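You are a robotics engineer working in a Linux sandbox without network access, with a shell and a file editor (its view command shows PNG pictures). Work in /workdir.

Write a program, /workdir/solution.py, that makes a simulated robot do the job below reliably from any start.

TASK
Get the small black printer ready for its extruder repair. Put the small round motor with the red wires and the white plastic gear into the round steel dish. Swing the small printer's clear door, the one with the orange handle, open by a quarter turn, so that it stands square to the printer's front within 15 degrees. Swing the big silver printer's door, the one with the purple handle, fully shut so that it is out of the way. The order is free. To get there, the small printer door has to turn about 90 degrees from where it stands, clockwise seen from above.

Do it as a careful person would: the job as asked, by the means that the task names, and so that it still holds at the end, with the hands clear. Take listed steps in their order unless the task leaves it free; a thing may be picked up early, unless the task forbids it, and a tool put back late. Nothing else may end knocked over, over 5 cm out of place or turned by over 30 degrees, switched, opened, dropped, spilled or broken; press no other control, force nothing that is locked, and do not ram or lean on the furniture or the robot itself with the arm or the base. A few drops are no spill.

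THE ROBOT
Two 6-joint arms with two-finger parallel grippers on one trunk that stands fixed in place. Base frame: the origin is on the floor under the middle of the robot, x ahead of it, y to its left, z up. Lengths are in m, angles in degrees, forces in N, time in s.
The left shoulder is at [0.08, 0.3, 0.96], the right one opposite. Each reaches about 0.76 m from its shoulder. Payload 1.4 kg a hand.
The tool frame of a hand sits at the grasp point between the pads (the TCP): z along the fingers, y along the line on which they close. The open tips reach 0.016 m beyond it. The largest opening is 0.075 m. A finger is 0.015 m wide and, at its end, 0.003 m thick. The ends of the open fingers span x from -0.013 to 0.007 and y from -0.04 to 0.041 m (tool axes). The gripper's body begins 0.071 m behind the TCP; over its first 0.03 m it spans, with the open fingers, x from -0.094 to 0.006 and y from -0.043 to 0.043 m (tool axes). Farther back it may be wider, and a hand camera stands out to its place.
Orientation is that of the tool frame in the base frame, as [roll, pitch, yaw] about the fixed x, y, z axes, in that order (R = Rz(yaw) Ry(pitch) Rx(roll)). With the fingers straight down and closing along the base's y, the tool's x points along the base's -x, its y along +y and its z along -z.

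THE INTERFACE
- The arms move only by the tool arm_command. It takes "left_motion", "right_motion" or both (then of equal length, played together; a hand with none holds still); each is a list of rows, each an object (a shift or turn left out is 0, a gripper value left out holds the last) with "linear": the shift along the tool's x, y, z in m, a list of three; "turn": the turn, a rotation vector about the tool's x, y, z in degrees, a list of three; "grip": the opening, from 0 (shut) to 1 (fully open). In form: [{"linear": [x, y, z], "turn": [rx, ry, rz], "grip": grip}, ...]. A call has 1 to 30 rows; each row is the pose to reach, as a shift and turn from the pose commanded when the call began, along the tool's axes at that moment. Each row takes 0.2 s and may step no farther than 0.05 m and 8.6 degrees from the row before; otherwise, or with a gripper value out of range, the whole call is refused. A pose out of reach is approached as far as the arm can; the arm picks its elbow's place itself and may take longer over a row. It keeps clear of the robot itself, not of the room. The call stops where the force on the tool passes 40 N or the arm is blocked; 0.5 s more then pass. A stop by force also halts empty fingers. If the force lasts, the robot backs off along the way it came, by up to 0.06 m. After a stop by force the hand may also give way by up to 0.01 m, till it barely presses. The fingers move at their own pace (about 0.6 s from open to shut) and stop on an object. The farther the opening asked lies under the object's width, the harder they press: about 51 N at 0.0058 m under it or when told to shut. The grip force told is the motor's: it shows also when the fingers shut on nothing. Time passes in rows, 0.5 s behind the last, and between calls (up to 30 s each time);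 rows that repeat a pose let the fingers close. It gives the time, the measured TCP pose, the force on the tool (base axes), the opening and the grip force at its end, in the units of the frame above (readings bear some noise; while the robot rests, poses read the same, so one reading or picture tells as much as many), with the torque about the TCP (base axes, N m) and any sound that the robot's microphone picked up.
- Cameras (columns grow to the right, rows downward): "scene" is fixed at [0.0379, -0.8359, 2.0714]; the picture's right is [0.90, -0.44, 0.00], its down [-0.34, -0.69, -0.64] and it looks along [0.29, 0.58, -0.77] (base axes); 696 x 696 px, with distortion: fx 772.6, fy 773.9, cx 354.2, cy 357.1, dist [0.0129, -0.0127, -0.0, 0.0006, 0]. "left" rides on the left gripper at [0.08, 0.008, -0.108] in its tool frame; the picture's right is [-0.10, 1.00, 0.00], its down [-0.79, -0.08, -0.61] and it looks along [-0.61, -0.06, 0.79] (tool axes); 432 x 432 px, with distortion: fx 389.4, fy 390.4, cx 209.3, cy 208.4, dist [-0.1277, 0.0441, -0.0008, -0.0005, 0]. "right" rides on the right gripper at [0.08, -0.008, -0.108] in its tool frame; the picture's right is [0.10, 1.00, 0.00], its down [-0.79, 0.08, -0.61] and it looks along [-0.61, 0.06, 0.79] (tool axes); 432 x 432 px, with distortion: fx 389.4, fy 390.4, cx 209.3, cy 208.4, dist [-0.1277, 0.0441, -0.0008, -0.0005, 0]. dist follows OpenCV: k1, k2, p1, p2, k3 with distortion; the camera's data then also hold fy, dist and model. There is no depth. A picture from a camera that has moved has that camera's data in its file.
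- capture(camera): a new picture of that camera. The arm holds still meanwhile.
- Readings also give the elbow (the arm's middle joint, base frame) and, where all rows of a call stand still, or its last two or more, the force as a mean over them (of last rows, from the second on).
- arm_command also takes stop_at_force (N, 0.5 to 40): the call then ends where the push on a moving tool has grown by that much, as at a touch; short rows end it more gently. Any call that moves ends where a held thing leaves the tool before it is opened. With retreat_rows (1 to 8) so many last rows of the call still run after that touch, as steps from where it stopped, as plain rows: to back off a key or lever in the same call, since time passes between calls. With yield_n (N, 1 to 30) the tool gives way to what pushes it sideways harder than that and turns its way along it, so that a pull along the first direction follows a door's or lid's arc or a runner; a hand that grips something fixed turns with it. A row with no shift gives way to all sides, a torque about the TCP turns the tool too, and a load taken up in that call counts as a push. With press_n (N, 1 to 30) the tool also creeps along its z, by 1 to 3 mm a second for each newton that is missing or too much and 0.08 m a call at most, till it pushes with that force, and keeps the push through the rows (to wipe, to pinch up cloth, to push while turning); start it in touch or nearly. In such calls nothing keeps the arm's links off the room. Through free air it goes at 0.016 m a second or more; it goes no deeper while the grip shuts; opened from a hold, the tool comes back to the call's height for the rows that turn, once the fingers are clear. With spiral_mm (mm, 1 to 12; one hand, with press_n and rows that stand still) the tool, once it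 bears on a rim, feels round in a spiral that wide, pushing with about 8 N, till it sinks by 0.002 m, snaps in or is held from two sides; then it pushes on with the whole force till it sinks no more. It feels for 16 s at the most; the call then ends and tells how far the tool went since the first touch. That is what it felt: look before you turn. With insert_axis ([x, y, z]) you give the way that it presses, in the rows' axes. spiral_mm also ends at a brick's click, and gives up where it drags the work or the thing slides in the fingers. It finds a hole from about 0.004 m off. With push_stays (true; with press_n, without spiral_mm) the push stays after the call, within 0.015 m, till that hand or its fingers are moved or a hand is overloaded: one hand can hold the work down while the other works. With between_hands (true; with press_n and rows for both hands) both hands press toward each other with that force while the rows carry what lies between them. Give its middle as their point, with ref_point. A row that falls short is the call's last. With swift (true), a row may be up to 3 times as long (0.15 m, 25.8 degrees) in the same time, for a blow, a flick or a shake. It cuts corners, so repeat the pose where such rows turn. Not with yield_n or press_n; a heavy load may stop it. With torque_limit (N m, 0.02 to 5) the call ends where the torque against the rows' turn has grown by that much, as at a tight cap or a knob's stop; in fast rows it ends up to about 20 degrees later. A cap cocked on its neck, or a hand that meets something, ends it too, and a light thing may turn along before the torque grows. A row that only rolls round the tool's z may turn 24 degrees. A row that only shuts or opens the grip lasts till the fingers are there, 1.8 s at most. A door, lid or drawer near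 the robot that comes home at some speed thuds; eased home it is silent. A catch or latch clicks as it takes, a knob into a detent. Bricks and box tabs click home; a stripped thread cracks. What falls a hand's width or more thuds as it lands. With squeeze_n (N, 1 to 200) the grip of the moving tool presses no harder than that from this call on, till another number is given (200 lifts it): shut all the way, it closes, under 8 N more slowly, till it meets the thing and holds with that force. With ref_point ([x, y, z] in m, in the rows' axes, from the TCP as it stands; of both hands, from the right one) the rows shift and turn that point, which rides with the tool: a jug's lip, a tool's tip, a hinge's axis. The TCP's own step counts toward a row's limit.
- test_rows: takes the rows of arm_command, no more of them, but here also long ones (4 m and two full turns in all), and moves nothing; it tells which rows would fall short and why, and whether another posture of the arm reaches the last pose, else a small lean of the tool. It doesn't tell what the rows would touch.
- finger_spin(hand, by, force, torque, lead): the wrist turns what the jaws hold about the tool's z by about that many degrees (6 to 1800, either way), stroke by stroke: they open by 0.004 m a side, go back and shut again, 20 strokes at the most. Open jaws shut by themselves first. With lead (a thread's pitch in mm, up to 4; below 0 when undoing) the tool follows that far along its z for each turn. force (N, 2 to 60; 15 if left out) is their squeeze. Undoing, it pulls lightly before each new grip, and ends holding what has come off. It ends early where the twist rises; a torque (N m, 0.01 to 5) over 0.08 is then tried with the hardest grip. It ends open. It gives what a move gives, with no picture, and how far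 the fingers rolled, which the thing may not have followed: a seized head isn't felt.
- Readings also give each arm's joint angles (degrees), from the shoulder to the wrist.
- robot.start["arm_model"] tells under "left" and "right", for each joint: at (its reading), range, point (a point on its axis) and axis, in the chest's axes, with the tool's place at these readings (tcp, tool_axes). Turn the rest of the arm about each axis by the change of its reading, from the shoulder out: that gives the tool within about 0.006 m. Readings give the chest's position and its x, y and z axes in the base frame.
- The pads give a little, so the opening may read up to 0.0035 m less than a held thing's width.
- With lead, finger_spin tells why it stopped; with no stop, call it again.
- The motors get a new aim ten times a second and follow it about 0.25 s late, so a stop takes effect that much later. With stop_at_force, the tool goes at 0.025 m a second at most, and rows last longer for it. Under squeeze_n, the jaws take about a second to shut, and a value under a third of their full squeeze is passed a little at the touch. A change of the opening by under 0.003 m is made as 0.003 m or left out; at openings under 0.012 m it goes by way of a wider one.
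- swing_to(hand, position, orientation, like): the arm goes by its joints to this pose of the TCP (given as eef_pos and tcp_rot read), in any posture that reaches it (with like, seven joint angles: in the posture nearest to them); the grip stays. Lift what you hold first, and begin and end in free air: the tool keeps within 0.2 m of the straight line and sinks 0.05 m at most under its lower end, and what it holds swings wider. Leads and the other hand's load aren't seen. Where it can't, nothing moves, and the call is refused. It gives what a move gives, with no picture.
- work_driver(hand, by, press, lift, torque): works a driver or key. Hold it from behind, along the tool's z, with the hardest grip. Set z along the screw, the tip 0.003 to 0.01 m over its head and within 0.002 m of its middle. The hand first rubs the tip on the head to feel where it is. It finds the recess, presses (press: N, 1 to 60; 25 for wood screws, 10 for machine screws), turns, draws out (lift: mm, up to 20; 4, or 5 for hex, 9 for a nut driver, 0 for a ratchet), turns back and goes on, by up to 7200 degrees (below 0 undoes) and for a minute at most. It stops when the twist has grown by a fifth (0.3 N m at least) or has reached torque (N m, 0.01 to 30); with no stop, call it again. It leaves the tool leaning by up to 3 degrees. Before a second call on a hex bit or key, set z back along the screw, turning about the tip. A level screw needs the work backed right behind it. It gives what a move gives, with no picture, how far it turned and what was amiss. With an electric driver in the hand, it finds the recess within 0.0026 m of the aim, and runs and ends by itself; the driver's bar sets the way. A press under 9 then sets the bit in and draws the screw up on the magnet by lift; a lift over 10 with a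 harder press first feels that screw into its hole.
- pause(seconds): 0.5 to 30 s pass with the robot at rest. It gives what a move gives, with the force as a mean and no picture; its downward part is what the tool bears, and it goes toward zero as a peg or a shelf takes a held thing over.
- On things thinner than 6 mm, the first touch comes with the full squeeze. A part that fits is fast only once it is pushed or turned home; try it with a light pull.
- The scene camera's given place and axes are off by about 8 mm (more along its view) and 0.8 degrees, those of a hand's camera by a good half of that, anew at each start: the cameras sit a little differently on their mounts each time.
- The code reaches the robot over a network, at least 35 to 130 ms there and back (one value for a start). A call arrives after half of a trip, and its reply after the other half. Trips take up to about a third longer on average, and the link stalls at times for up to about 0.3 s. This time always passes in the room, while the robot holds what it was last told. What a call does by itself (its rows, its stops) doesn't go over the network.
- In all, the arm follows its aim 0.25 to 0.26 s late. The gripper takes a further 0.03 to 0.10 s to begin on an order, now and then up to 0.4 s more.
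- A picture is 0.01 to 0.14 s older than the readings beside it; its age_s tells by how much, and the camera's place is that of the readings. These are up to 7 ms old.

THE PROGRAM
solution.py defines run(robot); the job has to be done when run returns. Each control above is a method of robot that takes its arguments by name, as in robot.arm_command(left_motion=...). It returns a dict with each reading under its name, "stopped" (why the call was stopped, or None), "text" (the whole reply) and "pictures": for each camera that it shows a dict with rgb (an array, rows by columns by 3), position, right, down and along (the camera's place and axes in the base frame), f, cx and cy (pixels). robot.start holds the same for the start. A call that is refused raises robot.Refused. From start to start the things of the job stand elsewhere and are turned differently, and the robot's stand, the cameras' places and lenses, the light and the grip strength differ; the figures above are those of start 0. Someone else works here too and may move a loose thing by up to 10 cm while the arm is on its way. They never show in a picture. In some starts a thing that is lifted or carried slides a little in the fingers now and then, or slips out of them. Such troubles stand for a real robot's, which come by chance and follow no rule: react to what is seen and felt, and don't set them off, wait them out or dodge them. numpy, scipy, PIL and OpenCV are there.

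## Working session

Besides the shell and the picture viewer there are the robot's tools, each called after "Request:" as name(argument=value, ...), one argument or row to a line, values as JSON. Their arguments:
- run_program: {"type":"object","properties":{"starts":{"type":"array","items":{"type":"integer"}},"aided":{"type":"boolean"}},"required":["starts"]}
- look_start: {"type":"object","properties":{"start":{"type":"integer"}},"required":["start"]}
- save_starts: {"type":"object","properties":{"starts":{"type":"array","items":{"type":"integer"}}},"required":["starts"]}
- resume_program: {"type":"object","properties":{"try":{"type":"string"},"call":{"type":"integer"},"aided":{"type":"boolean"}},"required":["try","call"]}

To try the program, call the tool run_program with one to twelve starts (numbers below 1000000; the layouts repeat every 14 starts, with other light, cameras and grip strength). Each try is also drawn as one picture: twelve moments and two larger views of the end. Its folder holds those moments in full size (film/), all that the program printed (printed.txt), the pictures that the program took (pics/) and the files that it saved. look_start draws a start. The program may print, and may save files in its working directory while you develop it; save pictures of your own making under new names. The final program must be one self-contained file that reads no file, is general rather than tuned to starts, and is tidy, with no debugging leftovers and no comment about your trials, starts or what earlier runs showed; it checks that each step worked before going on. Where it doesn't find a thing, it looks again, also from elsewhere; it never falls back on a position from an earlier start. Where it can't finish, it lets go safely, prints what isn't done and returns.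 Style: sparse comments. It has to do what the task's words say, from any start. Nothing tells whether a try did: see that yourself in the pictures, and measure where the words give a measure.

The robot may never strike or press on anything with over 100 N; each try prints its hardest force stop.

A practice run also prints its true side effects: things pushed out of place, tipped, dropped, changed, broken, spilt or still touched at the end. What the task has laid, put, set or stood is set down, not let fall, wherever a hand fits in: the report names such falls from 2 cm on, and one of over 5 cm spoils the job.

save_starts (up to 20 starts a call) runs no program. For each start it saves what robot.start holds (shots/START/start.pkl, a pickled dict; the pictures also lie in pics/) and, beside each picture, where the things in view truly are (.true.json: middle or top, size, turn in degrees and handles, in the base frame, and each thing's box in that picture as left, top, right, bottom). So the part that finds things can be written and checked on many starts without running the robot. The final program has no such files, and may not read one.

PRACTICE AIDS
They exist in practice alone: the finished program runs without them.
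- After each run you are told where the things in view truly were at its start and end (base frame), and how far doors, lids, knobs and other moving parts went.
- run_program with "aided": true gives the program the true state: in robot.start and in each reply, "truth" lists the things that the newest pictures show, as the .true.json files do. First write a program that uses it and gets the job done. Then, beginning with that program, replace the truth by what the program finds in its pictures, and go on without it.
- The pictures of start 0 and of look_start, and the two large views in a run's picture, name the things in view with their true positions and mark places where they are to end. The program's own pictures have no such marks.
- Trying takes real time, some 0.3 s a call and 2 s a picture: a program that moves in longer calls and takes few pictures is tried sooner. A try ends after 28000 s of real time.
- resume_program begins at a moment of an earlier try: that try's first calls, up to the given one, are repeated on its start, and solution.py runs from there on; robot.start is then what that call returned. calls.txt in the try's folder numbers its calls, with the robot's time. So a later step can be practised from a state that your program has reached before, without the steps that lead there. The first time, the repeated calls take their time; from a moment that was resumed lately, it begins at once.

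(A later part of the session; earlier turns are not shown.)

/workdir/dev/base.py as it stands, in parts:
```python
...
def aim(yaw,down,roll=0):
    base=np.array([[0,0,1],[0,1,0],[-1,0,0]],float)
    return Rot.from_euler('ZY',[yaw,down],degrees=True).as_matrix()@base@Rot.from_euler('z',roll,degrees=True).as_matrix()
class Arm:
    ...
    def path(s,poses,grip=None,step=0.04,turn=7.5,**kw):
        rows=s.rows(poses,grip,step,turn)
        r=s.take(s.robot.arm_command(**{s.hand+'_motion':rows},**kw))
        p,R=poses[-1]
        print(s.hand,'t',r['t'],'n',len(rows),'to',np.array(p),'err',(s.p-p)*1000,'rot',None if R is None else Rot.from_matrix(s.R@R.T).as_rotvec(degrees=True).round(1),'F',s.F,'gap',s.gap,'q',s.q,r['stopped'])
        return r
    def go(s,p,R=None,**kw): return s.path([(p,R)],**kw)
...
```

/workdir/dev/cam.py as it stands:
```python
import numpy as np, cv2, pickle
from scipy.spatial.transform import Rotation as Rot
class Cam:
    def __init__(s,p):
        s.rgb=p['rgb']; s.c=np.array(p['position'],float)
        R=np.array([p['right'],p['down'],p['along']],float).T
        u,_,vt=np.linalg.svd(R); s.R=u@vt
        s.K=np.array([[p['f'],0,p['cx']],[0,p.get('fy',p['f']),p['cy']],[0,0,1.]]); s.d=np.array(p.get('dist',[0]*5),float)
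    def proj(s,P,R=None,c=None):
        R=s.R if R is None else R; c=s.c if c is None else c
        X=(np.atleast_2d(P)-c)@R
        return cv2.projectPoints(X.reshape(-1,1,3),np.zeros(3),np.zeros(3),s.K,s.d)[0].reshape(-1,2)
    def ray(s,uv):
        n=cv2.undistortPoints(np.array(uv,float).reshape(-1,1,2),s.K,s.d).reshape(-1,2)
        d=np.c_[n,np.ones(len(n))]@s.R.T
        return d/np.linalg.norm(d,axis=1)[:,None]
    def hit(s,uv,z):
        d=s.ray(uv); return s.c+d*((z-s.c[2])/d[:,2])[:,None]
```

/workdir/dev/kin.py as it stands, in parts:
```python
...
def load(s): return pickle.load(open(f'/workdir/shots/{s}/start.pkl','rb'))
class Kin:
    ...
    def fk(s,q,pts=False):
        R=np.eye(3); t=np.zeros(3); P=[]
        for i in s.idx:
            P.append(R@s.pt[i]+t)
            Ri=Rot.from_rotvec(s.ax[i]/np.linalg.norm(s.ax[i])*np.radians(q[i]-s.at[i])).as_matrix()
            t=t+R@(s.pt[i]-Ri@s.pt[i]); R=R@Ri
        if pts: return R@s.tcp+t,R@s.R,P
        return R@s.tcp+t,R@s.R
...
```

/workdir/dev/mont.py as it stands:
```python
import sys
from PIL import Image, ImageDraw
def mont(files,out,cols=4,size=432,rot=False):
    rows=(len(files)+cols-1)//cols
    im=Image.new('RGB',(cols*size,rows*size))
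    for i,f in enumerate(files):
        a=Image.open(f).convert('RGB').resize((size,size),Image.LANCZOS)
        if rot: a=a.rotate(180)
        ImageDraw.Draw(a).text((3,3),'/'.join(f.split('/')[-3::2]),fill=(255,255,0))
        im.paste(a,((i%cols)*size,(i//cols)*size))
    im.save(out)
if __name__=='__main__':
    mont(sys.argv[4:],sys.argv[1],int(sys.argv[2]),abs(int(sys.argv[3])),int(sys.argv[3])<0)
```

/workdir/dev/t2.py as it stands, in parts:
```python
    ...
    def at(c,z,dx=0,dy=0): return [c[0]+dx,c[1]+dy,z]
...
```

View /workdir/tmp/a.png

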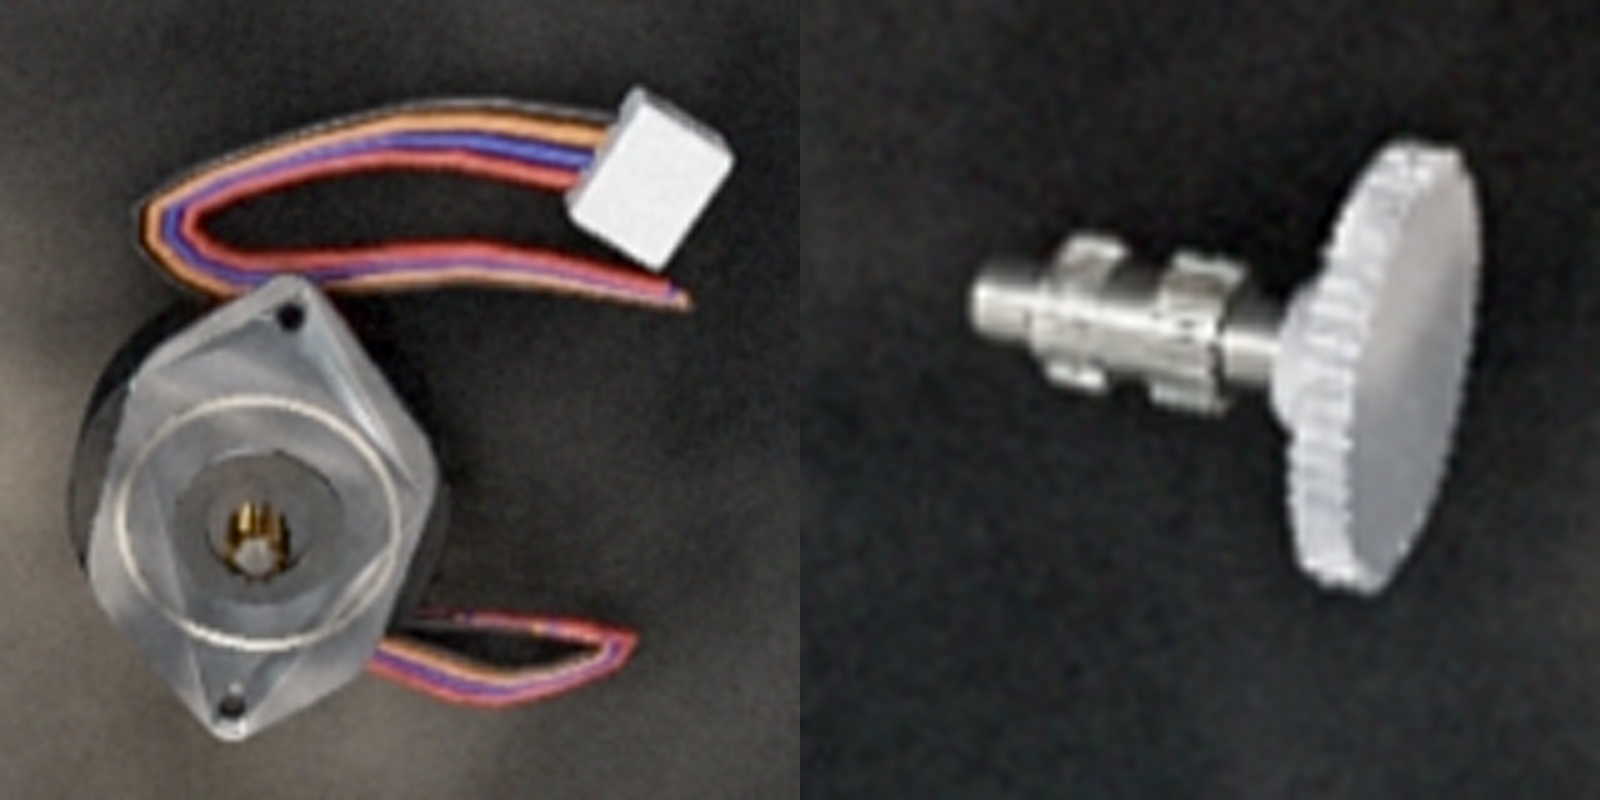

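```bash
cd /workdir; cat > dev/ba.py <<'E'
import sys,glob; sys.path.insert(0,'/workdir/dev')
from cam import *
from kin import *
from scipy.optimize import least_squares
np.set_printoptions(precision=1,suppress=True,linewidth=190)
def loadrun(d,hand='left'):
    V=[]
    for f in sorted(glob.glob(d+'/cap_[0-9]*.pkl')):
        c=pickle.load(open(f,'rb'))
        if hand not in c['pictures']: continue
        cam=Cam(c['pictures'][hand]); r=c['read']
        cam.p=np.array(r[hand+'_eef_pos']); cam.Rt=Rot.from_euler('xyz',r[hand+'_tcp_rot'],degrees=True).as_matrix(); cam.q=np.array(r[hand+'_joint angles']); cam.gap=r[hand+'_finger_gap']
        cam.truth={t['name']:t for t in c.get('truth',[])}; cam.F=r[hand+'_contact_force']
        V.append(cam)
    return V
def feats(V):
    sift=cv2.SIFT_create(contrastThreshold=0.015)
    for v in V:
        g=cv2.cvtColor(v.rgb,cv2.COLOR_RGB2GRAY); g=(255*(g/255.)**0.6).astype(np.uint8)
        g=cv2.resize(g,None,fx=2,fy=2,interpolation=cv2.INTER_CUBIC)
        k,d=sift.detectAndCompute(g,None)
        uv=(np.array([a.pt for a in k])-0.5)/2
        ok=uv[:,1]<330
        v.uv=uv[ok]; v.des=d[ok]
def matches(V):
    M=[]; bf=cv2.BFMatcher()
    for i in range(len(V)):
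        for j in range(i):
            a,b=V[i],V[j]
            if np.linalg.norm(a.c-b.c)<0.015: continue
            mm=[m for m,n in bf.knnMatch(a.des,b.des,k=2) if m.distance<0.75*n.distance]
            if len(mm)<8: continue
            ua=a.uv[[m.queryIdx for m in mm]]; ub=b.uv[[m.trainIdx for m in mm]]
            ok=(np.linalg.norm(a.hit(ua,0.76)-b.hit(ub,0.76),axis=1)<0.04)&(np.linalg.norm(ua-ub,axis=1)>3)
            if ok.sum()<8: continue
            na=cv2.undistortPoints(ua[ok].reshape(-1,1,2),a.K,a.d).reshape(-1,2); nb=cv2.undistortPoints(ub[ok].reshape(-1,1,2),b.K,b.d).reshape(-1,2)
            E,inl=cv2.findEssentialMat(na,nb,np.eye(3),cv2.RANSAC,0.999,1.0/390)
            if inl is None or inl.sum()<8: continue
            for m,k in zip(np.array(mm,dtype=object)[ok],inl.ravel()):
                if k: M.append(((i,m.queryIdx),(j,m.trainIdx)))
    par={}
    def find(x):
        while par.setdefault(x,x)!=x: x=par[x]
        return x
    for a,b in M: par[find(a)]=find(b)
    T={}
    for x in list(par): T.setdefault(find(x),[]).append(x)
    return [t for t in T.values() if len(t)>=3 and len({i for i,_ in t})==len(t)]
def solve(V,T,model,x0,prior):
    ti=np.concatenate([[k]*len(t) for k,t in enumerate(T)]); vi=np.array([i for t in T for i,_ in t])
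    n=np.array([np.r_[cv2.undistortPoints(V[i].uv[j].reshape(1,1,2),V[i].K,V[i].d).ravel(),1] for t in T for i,j in t])
    w=np.ones(len(ti))
    def res(x,full=False):
        Rs,cs=model(x); R=Rs[vi]; c=cs[vi]
        d=np.einsum('nij,nj->ni',R,n); d/=np.linalg.norm(d,axis=1)[:,None]
        A=(np.eye(3)-d[:,:,None]*d[:,None,:])*w[:,None,None]**2
        S=np.zeros((len(T),3,3)); b=np.zeros((len(T),3)); np.add.at(S,ti,A); np.add.at(b,ti,np.einsum('nij,nj->ni',A,c))
        S[:,2,2]+=1e-4; b[:,2]+=1e-4*0.76
        P=np.linalg.solve(S,b[:,:,None])[:,:,0]
        X=np.einsum('nji,nj->ni',R,P[ti]-c); e=(X[:,:2]/X[:,2:]-n[:,:2])*390
        if full: return e,P
        return np.r_[(e*w[:,None]).ravel(),prior(x)]
    x=x0
    for sc in (10,4,2,1,1):
        x=least_squares(res,x,max_nfev=8,x_scale='jac').x
        e,P=res(x,True); w[:]=1/np.sqrt(1+(np.linalg.norm(e,axis=1)/sc)**2)
    return x,e,P,vi,ti
if __name__=='__main__':
    d=sys.argv[1]; V=loadrun(d); feats(V); T=matches(V); print(len(T),'tracks')
    K=Kin(load(int(d.split('start')[1])),'left')
    N=len(V)
    def model(x):
        Rs=[];cs=[]
        for k,v in enumerate(V):
            q=v.q.copy(); p0,R0=K.fk(q); q[K.idx]+=x[:6]+x[12+6*k:18+6*k]; p1,R1=K.fk(q)
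            D=R1@R0.T; Rt=D@v.Rt; p=v.p+p1-p0; v.dp=p1-p0; v.D=D
            cs.append(p+Rt@(v.Rt.T@(v.c-v.p)+x[6:9]/1000)); Rs.append(D@v.R@Rot.from_rotvec(x[9:12],degrees=True).as_matrix())
        return np.array(Rs),np.array(cs)
    prior=lambda x: np.r_[x[:6]/3,x[6:9]/4,x[9:12]/0.4,x[12:]/0.4]
    x,e,P,vi,ti=solve(V,T,model,np.zeros(12+6*N),prior)
    print('median',np.median(np.linalg.norm(e,axis=1)),'joint',x[:6],'mount',x[6:12]); model(x)
    for k,v in enumerate(V): print(k,(vi==k).sum(),v.q[K.idx],x[12+6*k:18+6*k].round(1),'dp',v.dp*1000,'dR',Rot.from_matrix(v.D).as_rotvec(degrees=True))
    print(np.percentile(P[:,2]*1000,[10,25,50,75,90]))
E
time python3 dev/ba.py runs/003_start0; python3 dev/ba.py runs/003_start11
```

```text
432 tracks
median 0.31538523609143404 joint [ 0.1  0.1 -0.2 -0.2  1.1 -0.2] mount [ 1.4 -0.7 -3.4 -0.1  0.   0. ]
0 99 [10.4 24.4 78.3 77.9 89.8 10.2] [-0.1 -0.  -0.  -0.  -0.   0.1] dp [2.6 2.9 0. ] dR [ 1.  -0.6 -0. ]
1 81 [13.2  7.1 99.2 73.8 89.7 13.1] [-0.1 -0.1  0.   0.1  0.   0.1] dp [2.2 3.3 0.3] dR [ 1.1 -0.6 -0. ]
2 29 [-8.9  8.6 96.6 73.8 90.3 -8.4] [ 0.2 -0.   0.   0.1 -0.1  0. ] dp [0.9 2.  0.2] dR [ 1.  -0.  -0.4]
3 113 [24.8 26.2 74.1 78.9 89.7 24.6] [-0.2  0.  -0.1 -0.1  0.  -0. ] dp [ 4.1  3.1 -0.2] dR [ 0.9 -0.9 -0. ]
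4 129 [24.7 34.6 60.6 75.3 89.6 -5.1] [ 0.  -0.   0.1  0.2  0.1  0.1] dp [1.8 2.7 0. ] dR [ 1.1 -0.6  0.1]
5 51 [17.6 35.7 77.8 85.  84.3 15.9] [ 0.1  0.1 -0.3 -0.4  0.2 -0.1] dp [ 4.9  1.9 -1.7] dR [ 0.9 -1.3 -0.8]
6 77 [ 12.1  16.2 105.4  59.7  89.7  12.9] [ 0.1 -0.  -0.1  0.1 -0.1  0. ] dp [2.4 2.  0.2] dR [ 1.  -0.6 -0.3]
7 191 [19.7 45.7 62.3 71.3 89.8 19.8] [-0.2 -0.1  0.1 -0.1  0.   0. ] dp [3.3 3.8 0.1] dR [ 1.  -0.8  0. ]
8 194 [19.5 57.1 52.1 71.  90.  19.3] [ 0.1 -0.   0.1 -0.  -0.1  0. ] dp [ 2.2  1.6 -0.6] dR [ 0.9 -0.7 -0.3]
9 110 [19.  59.1 54.3 66.  90.  18.8] [ 0.1 -0.   0.1  0.  -0.   0.1] dp [ 1.9  1.4 -0.7] dR [ 1.  -0.6 -0.2]
10 107 [19.  59.1 55.4 65.6 90.2 18.9] [ 0.1  0.  -0.   0.1 -0.  -0. ] dp [ 2.1  1.6 -0.4] dR [ 1.  -0.6 -0.3]
11 111 [19.  59.2 55.4 65.8 90.2 19. ] [ 0.   0.  -0.1  0.1 -0.1 -0.1] dp [ 2.4  1.9 -0.3] dR [ 0.9 -0.6 -0.3]
12 105 [19.  59.2 55.5 65.9 90.2 19.1] [ 0.   0.1 -0.1 -0.  -0.  -0. ] dp [ 2.6  1.9 -0.7] dR [ 1.  -0.7 -0.3]
13 62 [16.1 52.8 65.7 61.9 90.2 60.7] [ 0.1 -0.   0.1  0.   0.1  0.1] dp [ 1.8  1.8 -1.1] dR [ 1.1 -0.6 -0.3]
14 86 [ 22.4  58.   54.6  67.5  90.  -21.2] [-0.2  0.1  0.  -0.1  0.1  0. ] dp [ 3.2  3.5 -0.8] dR [ 1.  -0.7 -0. ]
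15 33 [ 25.8  51.7  66.7  61.7  89.9 -64.2] [-0.2  0.2  0.  -0.1 -0.1  0.2] dp [ 2.9  3.1 -1.3] dR [ 0.9 -0.6  0.1]
16 38 [ 15.8  27.   98.7  54.1  89.8 -30.8] [ 0.1 -0.1  0.1  0.1  0.1 -0.1] dp [1.7 2.1 0.4] dR [ 1.1 -0.5 -0.5]
17 77 [10.3 27.3 97.1 54.6 89.8 10.6] [-0.  -0.1 -0.   0.1 -0.1 -0.2] dp [2.  2.7 0.2] dR [ 1.  -0.4 -0.4]
18 17 [  4.1   3.4 130.2  47.1  89.9   4.5] [ 0.  0. -0.  0.  0.  0.] dp [ 2.1  3.  -0.1] dR [ 1.2 -0.4 -0.2]
19 16 [  3.8   9.1 136.3  33.8  90.    3.9] [-0.1 -0.1  0.1  0.  -0.1  0.1] dp [1.6 3.1 0.1] dR [ 1.  -0.3  0. ]
20 0 [ 11.1   9.2 138.3  33.4  90.1 -33.5] [ 0.  0.  0.  0. -0. -0.] dp [2.8 2.7 0.5] dR [ 1.1 -0.5 -0.2]
21 8 [ -3.2   7.3 139.4  33.1  90.1  40.7] [ 0.3  0.  -0.  -0.  -0.1 -0.2] dp [ 1.7  2.2 -0.4] dR [ 1.1 -0.3 -0.6]
22 20 [  3.2  -1.2 125.1  56.6  89.9   4.3] [-0.1  0.1 -0.1 -0.1  0.2 -0. ] dp [ 2.8  4.1 -0.1] dR [ 1.3 -0.4 -0.1]
[745.2 747.3 749.5 759.5 770.2]
689 tracks
median 0.25349777498682774 joint [ 0.1  0.6 -0.6 -3.5 -1.7 -1.7] mount [ 2.8  2.8 -4.  -0.1 -0.1 -0.1]
0 209 [ 8.3 32.1 65.1 82.7 90.   8.1] [-0.1 -0.  -0.1  0.  -0.  -0. ] dp [16.3 -6.  -3.1] dR [-2.2 -3.3 -1.8]
1 174 [10.3 14.5 90.8 74.7 90.  10.2] [-0.1 -0.1  0.  -0.1 -0.1  0. ] dp [16.7 -6.4 -2.3] dR [-2.3 -3.3 -1.7]
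2 42 [-9.7 16.3 87.8 75.7 90.2 -9.1] [ 0.1  0.1 -0.1 -0.  -0.1  0.1] dp [18.6 -1.7 -3.2] dR [-1.1 -3.8 -1.9]
3 228 [22.1 33.8 62.4 83.6 89.8 21.8] [-0.   0.  -0.1 -0.  -0.   0. ] dp [ 14.3 -10.   -3. ] dR [-2.9 -2.7 -1.8]
4 185 [21.7 44.2 44.7 81.5 88.8 -7.9] [ 0.1 -0.1  0.1  0.1  0.1 -0. ] dp [13.5 -9.8 -1.6] dR [-2.4 -2.7 -2.2]
5 178 [17.1 42.9 61.7 87.5 86.7  8.5] [-0.   0.2 -0.3 -0.4 -0.  -0.2] dp [16.5 -8.9 -7.7] dR [-3.1 -3.4 -1.6]
6 117 [ 9.5 22.1 96.2 61.7 89.8  9.8] [ 0.1 -0.1  0.1 -0.1 -0.1 -0. ] dp [16.1 -7.2 -2.8] dR [-2.3 -3.3 -1.9]
7 248 [22.4 49.3 55.4 74.5 89.6 22.6] [-0.2  0.1 -0.1  0.  -0.1 -0. ] dp [13.9 -9.  -3.3] dR [-2.9 -2.6 -1.8]
8 205 [21.5 60.5 45.5 74.2 90.2 21.9] [ 0.1 -0.   0.1  0.1  0.   0.1] dp [12.1 -9.7 -4.2] dR [-2.7 -2.5 -1.8]
9 150 [21.3 62.8 48.  69.  90.1 20.9] [ 0.   0.1 -0.1  0.1 -0.   0.1] dp [12.6 -9.7 -4.3] dR [-2.8 -2.6 -1.8]
10 120 [21.2 62.6 49.1 68.7 90.2 20.9] [0.1 0.  0.  0.  0.1 0. ] dp [12.6 -9.7 -4.4] dR [-2.7 -2.6 -1.9]
11 102 [21.2 62.6 49.8 68.5 90.2 21.1] [ 0.  -0.   0.1  0.  -0.  -0.1] dp [12.4 -9.3 -4.5] dR [-2.8 -2.6 -1.9]
12 127 [21.  62.2 50.1 68.  90.  21.1] [ 0.1  0.   0.1  0.   0.1 -0. ] dp [12.3 -9.3 -4.6] dR [-2.6 -2.6 -1.9]
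13 96 [18.5 54.5 61.  64.6 90.  63.1] [ 0.1  0.   0.1 -0.1  0.1 -0. ] dp [12.4 -9.6 -2.3] dR [-2.6 -2.8 -2. ]
14 147 [ 24.6  60.9  48.6  69.8  89.9 -19.4] [-0.2  0.   0.1  0.1  0.1  0.1] dp [13.4 -8.8 -4.9] dR [-2.7 -2.4 -1.6]
15 63 [ 27.9  55.5  60.2  65.1  89.9 -62. ] [-0.2  0.1 -0.  -0.1  0.   0.1] dp [ 13.9 -10.9  -5.1] dR [-3.1 -2.3 -1.5]
16 70 [ 13.3  33.   89.5  57.   90.  -32.6] [ 0.  -0.  -0.   0.1  0.  -0.1] dp [16.4 -8.  -3.5] dR [-2.3 -3.  -1.9]
17 119 [ 8.3 34.1 86.  58.9 89.8  8.2] [ 0.1  0.  -0.  -0.   0.  -0. ] dp [16.1 -7.  -3.3] dR [-2.1 -3.3 -2. ]
18 41 [ -0.8  15.8 115.3  49.9  89.9   0. ] [ 0.1 -0.1 -0.   0.  -0.  -0.1] dp [17.4 -3.9 -2.9] dR [-1.6 -3.5 -2. ]
19 18 [ -0.6  19.8 121.7  37.6  90.   -0.4] [-0.  -0.  -0.   0.1  0.   0.1] dp [17.3 -3.4 -2.7] dR [-1.6 -3.5 -1.7]
20 8 [  5.3  20.  124.4  36.6  90.  -39.3] [-0.1  0.1 -0.  -0.  -0.   0.1] dp [17.7 -5.4 -3.8] dR [-2.  -3.3 -1.7]
21 8 [ -6.1  18.6 124.1  36.9  89.9  37.7] [ 0.1  0.   0.   0.   0.  -0.1] dp [16.5 -2.7 -1.8] dR [-1.2 -3.6 -2. ]
22 64 [ -0.7  11.9 110.8  58.1  90.    0.1] [-0.1 -0.2  0.1  0.  -0.  -0. ] dp [17.1 -3.2 -2.4] dR [-1.6 -3.6 -1.8]
[741.3 743.2 744.9 748.8 766.5]
real	0m52.281s
user	1m10.500s
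sys	0m0.902s
```

```bash
cd /workdir
sed -i "s/        print(s.hand,'t'/        log(s.hand,'t'/" dev/base.py
cat >> dev/base.py <<'E'
def log(*a):
    with open('log.txt','a') as f: print(*a,file=f)
def Rz(a): return Rot.from_euler('z',a,degrees=True).as_matrix()
E
cat > dev/t3.py <<'E'
def run(robot):
    T={t['name']:t for t in robot.start['truth']}
    L=Arm(robot,'left'); R=Arm(robot,'right')
    k=[0]
    def see(A,p,Q,**kw):
        r=A.go(p,Q,**kw); c=robot.capture(camera=A.hand); c['read']=r
        pickle.dump(c,open(f'cap_{k[0]:02d}.pkl','wb')); k[0]+=1
    def note(r,name):
        log('    ',[l for l in r['text'].split('\n') if not l.startswith(('left','right','chest','t:'))],[t['now'] for t in r.get('truth',[]) if t['name']==name])
    h=np.array(T['small printer door']['handles'][0]); pv=np.array(T['small printer door']['pivot']); pv[2]=h[2]
    L.go([0.38,0.3,0.98],aim(0,70))
    see(L,[0.42,0.26,1.02],aim(5,40))
    see(L,[0.45,0.33,1.03],aim(-5,35))
    see(L,[0.50,0.20,1.0],aim(15,30))
    see(L,h+[-0.2,0.03,-0.01],aim(0,20))
    Q=aim(-6,-5)
    see(L,h-0.12*Q[:,2]+[0,0,-0.03],Q,grip=0.55)
    see(L,h-0.05*Q[:,2],Q)
    see(L,h,Q,step=0.015)
    see(L,L.p,Q,grip=0)
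    for a0 in range(0,90,15):
        r=L.path([(pv+Rz(-a)@(h-pv),aim(-6-a*0.5,-5+a/18)) for a in np.linspace(a0+3,a0+15,5)]); note(r,'small printer door')
    see(L,L.p,L.R,grip=0.55)
    see(L,L.p-0.08*L.R[:,2],L.R)
    see(L,[0.33,0.33,1.02],aim(-15,35),grip=1)
    h=np.array(T['big printer door']['handles'][0]); pv=np.array(T['big printer door']['pivot']); pv[2]=h[2]
    R.go([0.32,-0.3,0.95],aim(0,70))
    see(R,[0.30,-0.36,1.0],aim(5,50))
    see(R,[0.28,-0.48,1.02],aim(10,45))
    see(R,[0.26,-0.60,1.03],aim(12,40))
    Q=aim(28,0)
    see(R,h-0.2*Q[:,2],aim(25,25))
    see(R,h-0.1*Q[:,2]+[0,0,-0.03],Q,grip=0.6)
    see(R,h,Q,step=0.015)
    see(R,R.p,Q,grip=0)
    for a0,a1 in [(0,15),(15,30),(30,45),(45,60),(60,66),(66,68),(68,70),(70,72)]:
        r=R.path([(pv+Rz(-a)@(h-pv),aim(28-a*0.4,0)) for a in np.linspace(a0,a1,6)[1:]]); note(r,'big printer door')
    see(R,R.p,R.R,grip=0.6)
    see(R,R.p-0.08*R.R[:,2],R.R)
    see(R,[0.33,-0.25,1.02],aim(15,45),grip=1)
E
cat dev/base.py dev/t3.py > solution.py
```

```text
(no output)
```

Request:
run_program(
  starts=[0],
  aided=true,
)

```text
start 0: the program ran to its end; ended at 54 s after 58 calls; force stops 0; side effects: none; picture: runs/004_start0/film.png
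truly, at the start (base frame, m): small round motor middle [0.483, 0.139, 0.76], turned -37.0 degrees; steel parts dish middle [0.39, 0.231, 0.766], turned 140.0 degrees; white gear middle [0.267, 0.283, 0.757], turned -53.0 degrees; small printer door middle [0.762, 0.281, 1.002], turned to 0.0 degrees (shut 0.0, open 115.0); big printer door middle [0.682, -0.415, 1.038], turned to 70.0 degrees (shut 0.0, open 160.0); glue stick middle [0.414, 0.428, 0.798], turned -45.0 degrees; label maker power button middle [0.569, 0.354, 0.79], slid to -0.0 (shut 0.0, open 0.002); label maker middle [0.582, 0.322, 0.775], turned -31.0 degrees; printed block middle [0.417, 0.502, 0.76], turned -45.0 degrees; label maker print button middle [0.617, 0.325, 0.79], slid to -0.0 (shut 0.0, open 0.002); filament end middle [0.349, 0.498, 0.752], turned -37.0 degrees; steel drive gear middle [0.586, 0.171, 0.754], turned -15.0 degrees; printer print button middle [0.64, -0.223, 0.796], slid to -0.0 (shut 0.0, open 0.002); printer heat button middle [0.654, -0.237, 0.796], slid to -0.0 (shut 0.0, open 0.002); purple spacer middle [0.62, 0.17, 0.753], turned -3.0 degrees; printer home button middle [0.669, -0.251, 0.796], slid to -0.0 (shut 0.0, open 0.002)
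truly, at the end (base frame, m): small round motor middle [0.483, 0.139, 0.76], turned -37.0 degrees; steel parts dish middle [0.39, 0.231, 0.766], turned 140.0 degrees; white gear middle [0.267, 0.283, 0.757], turned -53.0 degrees; small printer door middle [0.583, 0.275, 1.002], turned to 89.0 degrees (shut 0.0, open 115.0); big printer door middle [0.697, -0.22, 1.038], turned to -0.0 degrees (shut 0.0, open 160.0); glue stick middle [0.414, 0.428, 0.798], turned -45.0 degrees; filament end middle [0.349, 0.498, 0.752], turned -37.0 degrees; printed block middle [0.417, 0.502, 0.76], turned -45.0 degrees; label maker power button middle [0.569, 0.354, 0.79], slid to -0.0 (shut 0.0, open 0.002); printed block middle [0.361, 0.559, 0.76], turned -45.0 degrees; threaded rod middle [0.643, -0.102, 0.95], turned to -0.0 degrees (shut 0.0, open 360.0); label maker middle [0.582, 0.322, 0.775], turned -31.0 degrees; label maker print button middle [0.617, 0.325, 0.79], slid to -0.0 (shut 0.0, open 0.002); printer print button middle [0.64, -0.223, 0.796], slid to -0.0 (shut 0.0, open 0.002); press handle middle [0.312, 0.708, 0.954], slid to -0.0 (shut 0.0, open 0.058); printer heat button middle [0.654, -0.237, 0.796], slid to -0.0 (shut 0.0, open 0.002)
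truly, parts that move: small printer door turns from 0 (shut) to 115 (open) degrees: 0 at the start, 0 to 89 on the way, 89 at the end; big printer door turns from 0 (shut) to 160 (open) degrees: 70 at the start, -0 to 71.4 on the way, -0 at the end; label maker power button slides from 0 (shut) to 2 (open) mm: -0 at the start, -0 to -0 on the way, -0 at the end; label maker print button slides from 0 (shut) to 2 (open) mm: -0 at the start, -0 to -0 on the way, -0 at the end; printer print button slides from 0 (shut) to 2 (open) mm: -0 at the start, -0 to -0 on the way, -0 at the end; printer heat button slides from 0 (shut) to 2 (open) mm: -0 at the start, -0 to -0 on the way, -0 at the end; printer home button slides from 0 (shut) to 2 (open) mm: -0 at the start, -0 to -0 on the way, -0 at the end; printer bed button slides from 0 (shut) to 2 (open) mm: -0 at the start, -0 to -0 on the way, -0 at the end
```

```bash
cd /workdir; cut -c1-175 runs/004_start0/log.txt | sed -e 's/ q \[.*//' -e 's/  */ /g' | tail -n +7; python3 dev/mont.py tmp/a.png 5 -346 $(ls runs/004_start0/pics/*left.png runs/004_start0/pics/*right.png | grep -v 000_ | sort | head -20)
```

```text
left t 9.2 n 2 to [0.7535 0.2062 1.0086] err [ 1.2369 -0.1065 4.8578] rot [-0. -1. 0.] F [-10.5 1.8 0.4] gap 0.0409
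left t 10.8 n 4 to [0.803 0.201 1.013] err [0.9 1. 1.3] rot [ 0.1 -0.3 0.1] F [-16.8 2. -0.4] gap 0.0409
left t 11.7 n 1 to [0.8039 0.202 1.0143] err [0.3 3.2 0.6] rot [-0.6 -0.2 0.5] F [-9.1 2.2 0.2] gap 0.0099
left t 13.4 n 5 to [0.755 0.1723 1.013 ] err [4.5135 4.0985 2.5 ] rot [-0.8 -0.4 0.1] F [ 9.3 -1.2 1.6] gap 0.0099
 [] [13.8]
left t 15.0 n 5 to [0.7012 0.157 1.013 ] err [0.4186 1.4923 1.2 ] rot [-0.3 0.4 0.3] F [ 5.6 -0.2 2.3] gap 0.0099
 [] [29.9]
left t 16.6 n 5 to [0.6453 0.1562 1.013 ] err [2.1487 0.8391 1.3 ] rot [-0.1 0.3 0.9] F [8.9 1. 0.4] gap 0.0097
 [] [44.3]
left t 18.2 n 5 to [0.591 0.1698 1.013 ] err [1.2923 0.4814 0.6 ] rot [-0. 0.4 0.1] F [7.6 0.2 0.2] gap 0.0097
 [] [59.4]
left t 19.8 n 5 to [0.5421 0.1971 1.013 ] err [ 0.7526 -0.1503 0.3 ] rot [ 0.2 0.4 -0.2] F [7. 0.5 1.4] gap 0.0097
 [] [74.2]
left t 21.4 n 5 to [0.502 0.236 1.013] err [ 0.6 -0.5 -0.2] rot [ 0.5 0.4 -0. ] F [6.4 0.8 1.9] gap 0.0099
 [] [88.9]
left t 22.4 n 1 to [0.5026 0.2355 1.0128] err [-6. -1.4 -7.5] rot [ 1.1 -0.1 -1.2] F [ 1.4 0.6 -0.4] gap 0.0416
left t 23.4 n 2 to [0.4476 0.2973 1.0074] err [ 1.9275 0.5182 -1.1877] rot [ 0.1 -0. -0.2] F [ 4.9 1.7 -1.2] gap 0.0416
left t 25.5 n 7 to [0.33 0.33 1.02] err [-1.6 2. -0.4] rot [ 0.1 -0.1 -0.5] F [-0.7 1.8 -1.8] gap 0.0747
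right t 26.8 n 3 to [ 0.32 -0.3 0.95] err [0.3 0.1 1.9] rot [-0.2 0.4 0.2] F [ 1.5 -0.5 1.1] gap 0.075
right t 28.0 n 3 to [ 0.3 -0.36 1. ] err [-0.5 1.8 -2.4] rot [ 0.2 0.2 -0.2] F [ 2.3 -1.5 2.9] gap 0.075
right t 29.5 n 4 to [ 0.28 -0.48 1.02] err [-1.1 -2.1 0.6] rot [-0.6 -0.1 -0.4] F [-1.1 4.8 -3.9] gap 0.075
right t 30.8 n 3 to [ 0.26 -0.6 1.03] err [ 0.1 4. -3.3] rot [ 0.4 -0. 0.2] F [-0.7 6. -2.4] gap 0.075
right t 32.3 n 4 to [ 0.3894 -0.6139 1.043 ] err [-2.1105 -2.2057 5.4 ] rot [-0.4 -0.2 0.1] F [-2.7 8.5 -3. ] gap 0.075
right t 33.8 n 4 to [ 0.4777 -0.5669 1.013 ] err [ 1.7948 -1.0528 3.2 ] rot [ 0.1 -0.6 -0.2] F [-2. 1.6 2.2] gap 0.0451
right t 35.8 n 7 to [ 0.566 -0.52 1.043] err [-0.8 0.8 0.2] rot [-0. -0. 0.4] F [-6.2 3.7 1.3] gap 0.0451
right t 37.2 n 1 to [ 0.5652 -0.5192 1.0432] err [ 1.7 -2.3 0.4] rot [-2. -1.2 0.1] F [-0.7 0.3 0.1] gap 0.0103
right t 38.9 n 5 to [ 0.5255 -0.4457 1.043 ] err [ 6.107 -14.5188 3.1 ] rot [-1.4 -1.1 -3.1] F [ 6. -4.9 0.2] gap 0.0103
 [] [58.8]
right t 40.5 n 5 to [ 0.5056 -0.3634 1.043 ] err [-0.5013 -1.5891 5.2 ] rot [-0.6 0.3 -0.6] F [11.7 -1.8 0. ] gap 0.0101
 [] [41.0]
right t 42.1 n 5 to [ 0.5077 -0.2788 1.043 ] err [-2.5806 -9.5046 7.7 ] rot [ 1.3 0.2 -2.2] F [13.9 -3. -2.2] gap 0.0103
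 [] [27.9]
right t 43.7 n 5 to [ 0.5316 -0.1976 1.043 ] err [-10.1891 -13.2987 6.6 ] rot [ 3.1 -0.2 -3.5] F [ 9.6 -9.5 -0.3] gap 0.0103
 [] [14.4]
right t 45.3 n 5 to [ 0.5469 -0.1673 1.043 ] err [-7.0478 1.9378 5.8 ] rot [ 3.1 -0.8 -0.1] F [ 4.5 -9.1 0.2] gap 0.0106
 [] [5.8]
right t 46.9 n 5 to [ 0.5528 -0.1576 1.043 ] err [-2.761 9.2277 5.3 ] rot [ 2.9 -1. 1.3] F [ 0.4 -9.3 -0.7] gap 0.0106
 [] [2.2]
right t 48.5 n 5 to [ 0.5589 -0.1481 1.043 ] err [-1.6094 9.1264 4.5 ] rot [ 2.7 -0.8 0.9] F [-1.8 -7.3 0.2] gap 0.0106
 ['heard: click'] [-0.0]
right t 50.1 n 5 to [ 0.5654 -0.1388 1.043 ] err [-7.0858 -0.8546 2.8 ] rot [ 2.2 -0.3 -0.5] F [-14.2 -12. 2. ] gap 0.0108
 [] [-0.0]
right t 51.1 n 1 to [ 0.5583 -0.1397 1.0458] err [-0.8 -2.8 -1.3] rot [-9.9 0.6 0.4] F [-12.5 -9.7 3.1] gap 0.0442
right t 52.2 n 2 to [ 0.4775 -0.1412 1.0447] err [ 2.3896 21.3283 -19.7245] rot [-1.4 3.7 6.5] F [5.3 1.9 0. ] gap 0.0449
right t 54.1 n 6 to [ 0.33 -0.25 1.02] err [-3.3 -0.5 -4.3] rot [0.5 0.6 0.5] F [-2.1 2.5 -3.9] gap 0.0747
```

View /workdir/tmp/a.png

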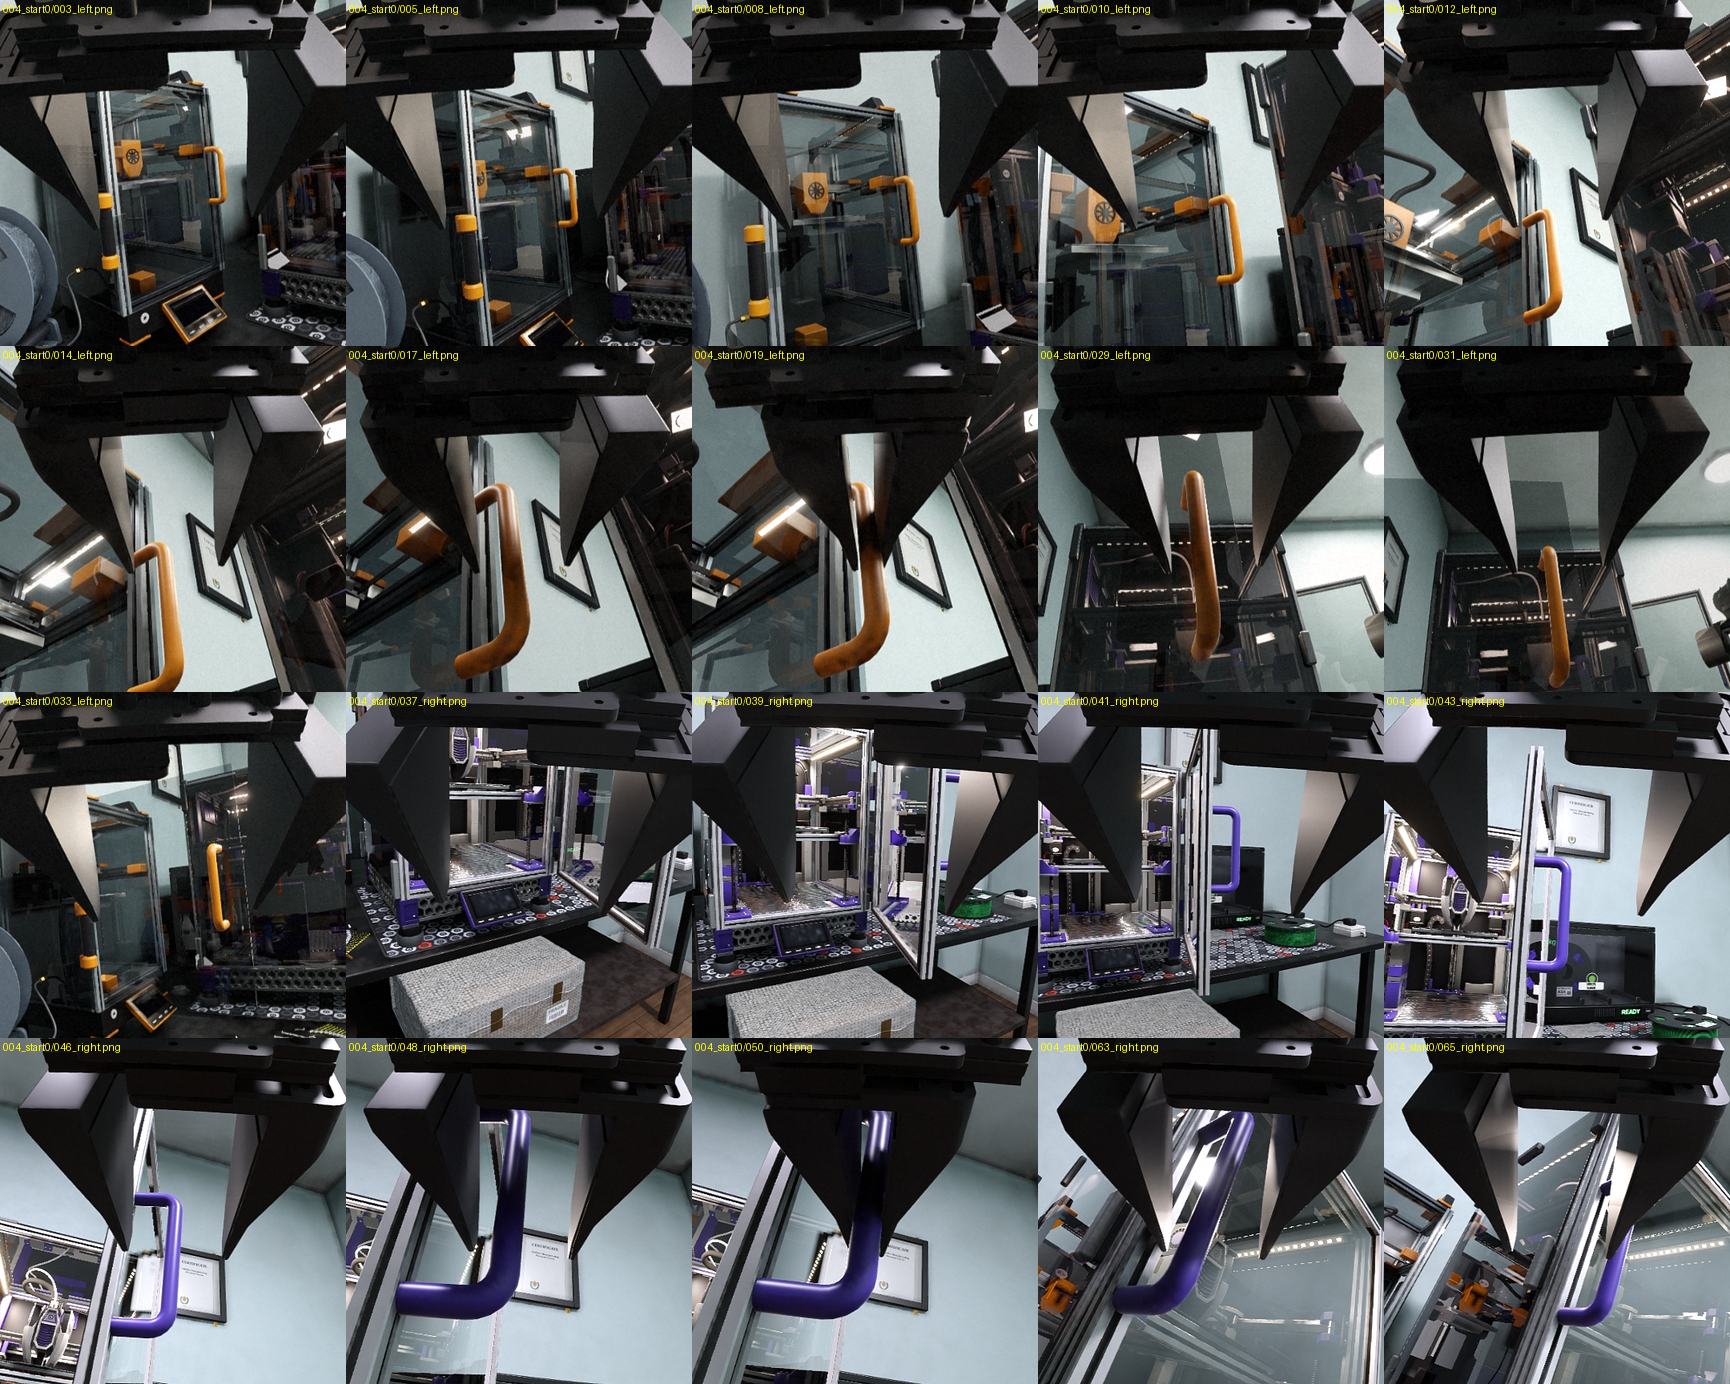

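```bash
cd /workdir
cat > tmp/g1.py <<'E'
import sys; sys.path.insert(0,'/workdir/dev')
from ba import *
def calib(d,hand,sel,slack=0.3):
    V=loadrun(d,hand); V=[V[i] for i in sel]; feats(V)
    import ba
    T=matches3(V); print(len(T),'tracks')
    K=Kin(load(int(d.split('start')[1])),hand); N=len(V)
    def model(x):
        Rs=[];cs=[]
        for k,v in enumerate(V):
            q=v.q.copy(); p0,R0=K.fk(q); q[K.idx]+=x[:6]+x[12+6*k:18+6*k]; p1,R1=K.fk(q)
            D=R1@R0.T; Rt=D@v.Rt; p=v.p+p1-p0; v.dp=p1-p0; v.D=D
            cs.append(p+Rt@(v.Rt.T@(v.c-v.p)+x[6:9]/1000)); Rs.append(D@v.R@Rot.from_rotvec(x[9:12],degrees=True).as_matrix())
        return np.array(Rs),np.array(cs)
    prior=lambda x: np.r_[x[:6]/3,x[6:9]/4,x[9:12]/0.4,x[12:]/slack]
    x,e,P,vi,ti=solve(V,T,model,np.zeros(12+6*N),prior)
    print('median',np.median(np.linalg.norm(e,axis=1)),'joint',x[:6],'mount',x[6:12]); Rs,cs=model(x)
    for k,v in enumerate(V):
        print(k,(vi==k).sum(),x[12+6*k:18+6*k].round(1),'dp',v.dp*1000,'dR',Rot.from_matrix(v.D).as_rotvec(degrees=True))
    for k,v in enumerate(V): v.R0,v.c0=v.R,v.c
    for k,v in enumerate(V): v.R=Rs[k]; v.c=cs[k]
    return V,P
def matches3(V):
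    M=[]; bf=cv2.BFMatcher()
    for i in range(len(V)):
        for j in range(i):
            a,b=V[i],V[j]
            if np.linalg.norm(a.c-b.c)<0.015: continue
            mm=[m for m,n in bf.knnMatch(a.des,b.des,k=2) if m.distance<0.75*n.distance]
            if len(mm)<8: continue
            ua=a.uv[[m.queryIdx for m in mm]]; ub=b.uv[[m.trainIdx for m in mm]]
            da,db=a.ray(ua),b.ray(ub); t=b.c-a.c; n=np.cross(t,da); n/=np.linalg.norm(n,axis=1)[:,None]
            ok=(np.abs((n*db).sum(1))<0.04)&(np.linalg.norm(ua-ub,axis=1)>3)
            if ok.sum()<8: continue
            na=cv2.undistortPoints(ua[ok].reshape(-1,1,2),a.K,a.d).reshape(-1,2); nb=cv2.undistortPoints(ub[ok].reshape(-1,1,2),b.K,b.d).reshape(-1,2)
            E,inl=cv2.findEssentialMat(na,nb,np.eye(3),cv2.RANSAC,0.999,1.0/390)
            if inl is None or inl.sum()<8: continue
            for m,k in zip(np.array(mm,dtype=object)[ok],inl.ravel()):
                if k: M.append(((i,m.queryIdx),(j,m.trainIdx)))
    par={}
    def find(x):
        while par.setdefault(x,x)!=x: x=par[x]
        return x
    for a,b in M: par[find(a)]=find(b)
    T={}
    for x in list(par): T.setdefault(find(x),[]).append(x)
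    return [t for t in T.values() if len(t)>=2 and len({i for i,_ in t})==len(t)]
if __name__=='__main__':
    V,P=calib('runs/004_start0','left',range(7)); pickle.dump(V,open('tmp/VL.pkl','wb'))
    V,P=calib('runs/004_start0','right',range(6)); pickle.dump(V,open('tmp/VR.pkl','wb'))
    V,P=calib('runs/003_start11','left',range(23)); pickle.dump(V,open('tmp/V11.pkl','wb'))
    V,P=calib('runs/003_start0','left',range(23)); pickle.dump(V,open('tmp/V0.pkl','wb'))
E
python3 tmp/g1.py | grep -v '^[12][0-9] '
```

```text
243 tracks
median 0.4442231924866331 joint [ 0.3  3.  -1.   1.6  1.7  0.6] mount [ 3.1 -0.4  3.9  0.7 -0.1 -0.1]
0 77 [ 0.1 -0.2 -0.4 -0.2 -0.2  0.2] dp [ 2.6  1.3 -9.9] dR [1.  2.5 1.3]
1 74 [ 0.  -0.4 -0.2 -0.1  0.3 -0.4] dp [  2.    3.9 -12.6] dR [0.6 3.1 1.4]
2 50 [-0.1 -0.2  0.  -0.2 -0.6  0.2] dp [  1.3   0.6 -16.7] dR [1.1 2.6 1.1]
3 43 [ 0.2  0.2  0.  -0.3  0.4 -0. ] dp [  2.1   0.5 -25.3] dR [0.9 3.2 1.7]
4 84 [ 0.1 -0.1  0.1  0.4  0.2  0.1] dp [  1.7   0.9 -32.6] dR [-0.2  4.1  1.5]
5 110 [-0.1  0.3  0.1  0.3 -0.1  0. ] dp [  3.1   1.7 -39. ] dR [-0.1  4.2  1.4]
6 77 [-0.1  0.4  0.3  0.1  0.  -0.1] dp [  1.9   1.8 -44.1] dR [-0.   4.4  1.5]
1081 tracks
median 0.16340352658883522 joint [-3.  -2.5 15.7 -8.4  0.9 -4.3] mount [ 0.8 -2.5 -3.8  1.7  0.9  0.6]
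0 678 [ 0.5 -0.2  0.2 -0.3 -0.6 -0.3] dp [-28.9  -3.1 -72.9] dR [-1.3  4.1  1. ]
1 933 [-0.  -0.1 -0.4  0.  -0.  -0. ] dp [-26.4   9.1 -64.6] dR [ 0.2  2.5 -0.2]
2 402 [-0.5 -0.6 -0.3 -0.1  0.2  0.4] dp [-28.   12.7 -54.4] dR [ 0.4  1.5 -1.1]
3 111 [ 0.2  0.5  0.3  0.1  0.4 -0.2] dp [-25.7  -1.2 -61.3] dR [ 0.7  2.2 -0.9]
4 60 [-0.  -0.5  0.7  0.3  0.1  0.4] dp [-42.7  16.  -48.9] dR [ 0.7  1.4 -4.1]
5 68 [-0.1  0.9 -0.1  0.  -0.2 -0.5] dp [-40.7  -3.8 -62.6] dR [-0.6  2.1 -3.7]
2358 tracks
median 0.3359592245324917 joint [ 0.8 -7.7 -2.6  0.2 -0.2 -0.6] mount [ 2.   4.5 -5.5  0.1 -1.  -0.9]
0 486 [-0.8  0.1 -0.2 -0.6 -1.2 -0.6] dp [ 5.2 -3.8 58.1] dR [ -2.9 -10.6  -1.4]
1 388 [-0.  -0.1 -0.7  0.1 -0.5  0.4] dp [ 5.9 -7.1 51.4] dR [ -2.7 -10.5  -1.1]
2 140 [-0.5  0.2 -0.4 -0.1 -1.9 -0. ] dp [ 8.  -5.9 50.2] dR [ -0.2 -10.8  -1.2]
3 549 [ 0.3 -0.   0.4 -1.2  0.7  0.2] dp [ 3.3 -7.5 57.3] dR [ -3.8 -10.4  -1.5]
4 392 [ 0.6 -0.2  0.6 -1.5  1.3  0.4] dp [ 2.1 -9.  68.6] dR [ -3.2 -10.8  -1.3]
5 322 [ 0.1  0.3 -0.5 -0.8 -0.   0.1] dp [ 12.5 -10.   54.4] dR [ -3.6 -10.6  -1.4]
6 311 [-0.4 -0.9  0.9 -0.6 -1.1 -0.5] dp [14.3 -7.5 53.3] dR [ -3.  -10.5  -1.7]
7 515 [ 0.   0.3 -0.3 -0.3  0.8 -0.1] dp [ 13.7 -10.1  66.8] dR [-3.4 -9.9 -1.4]
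8 453 [ 0.2  0.2  0.  -0.1  1.   0.1] dp [ 17.5 -12.5  69.8] dR [-3.  -9.6 -1.4]
9 275 [ 0.1 -0.   0.3 -0.1  0.9  0.1] dp [ 21.4 -13.4  70.9] dR [-2.9 -9.5 -1.3]
1510 tracks
median 0.4515561745732738 joint [ 2.4 -9.1 -5.   1.7  0.6 -0.4] mount [-3.  -3.6 -4.6  0.8  0.3  0.2]
0 249 [-0.2  0.3  0.1 -0.5 -0.7  0.5] dp [  3.4 -14.5  69. ] dR [ -2.6 -12.2  -2.1]
1 220 [ 0.8  0.4  0.5 -0.8  0.9  1.1] dp [  4.5 -12.6  55.8] dR [ -1.7 -12.2  -2.4]
2 96 [-0.5  1.3 -0.5  0.8 -3.8  0.1] dp [  7.1 -17.2  57.7] dR [ -1.6 -11.1  -2.5]
3 310 [-0.7  0.  -0.1 -0.2  1.1 -0.5] dp [ 0.3 -5.5 73.7] dR [ -3.7 -12.1  -2.4]
4 298 [-0.4  0.6 -0.4 -0.   1.  -0.2] dp [-2.7 -9.7 83.7] dR [ -3.7 -11.8  -2.2]
5 117 [-0.4 -0.6  0.2 -0.6  0.2 -0. ] dp [ 12.  -13.1  64.8] dR [ -3.5 -12.9  -2.6]
6 204 [ 0.2 -0.1  0.4 -0.2 -0.1  0.1] dp [ 18.1 -16.6  63. ] dR [ -2.3 -12.1  -2.8]
7 367 [-0.5 -0.1 -0.6  0.6  0.6  0.1] dp [ 12.3 -16.2  89.9] dR [ -3.2 -12.2  -2. ]
8 405 [-0.2 -0.5  0.2 -0.2  0.6  0. ] dp [ 18.5 -22.1  94.5] dR [ -3.4 -12.5  -2.4]
9 198 [-0.4 -0.3 -0.5  0.6  0.1  0. ] dp [ 23.2 -24.1  96.9] dR [ -3.6 -12.   -2.3]
```

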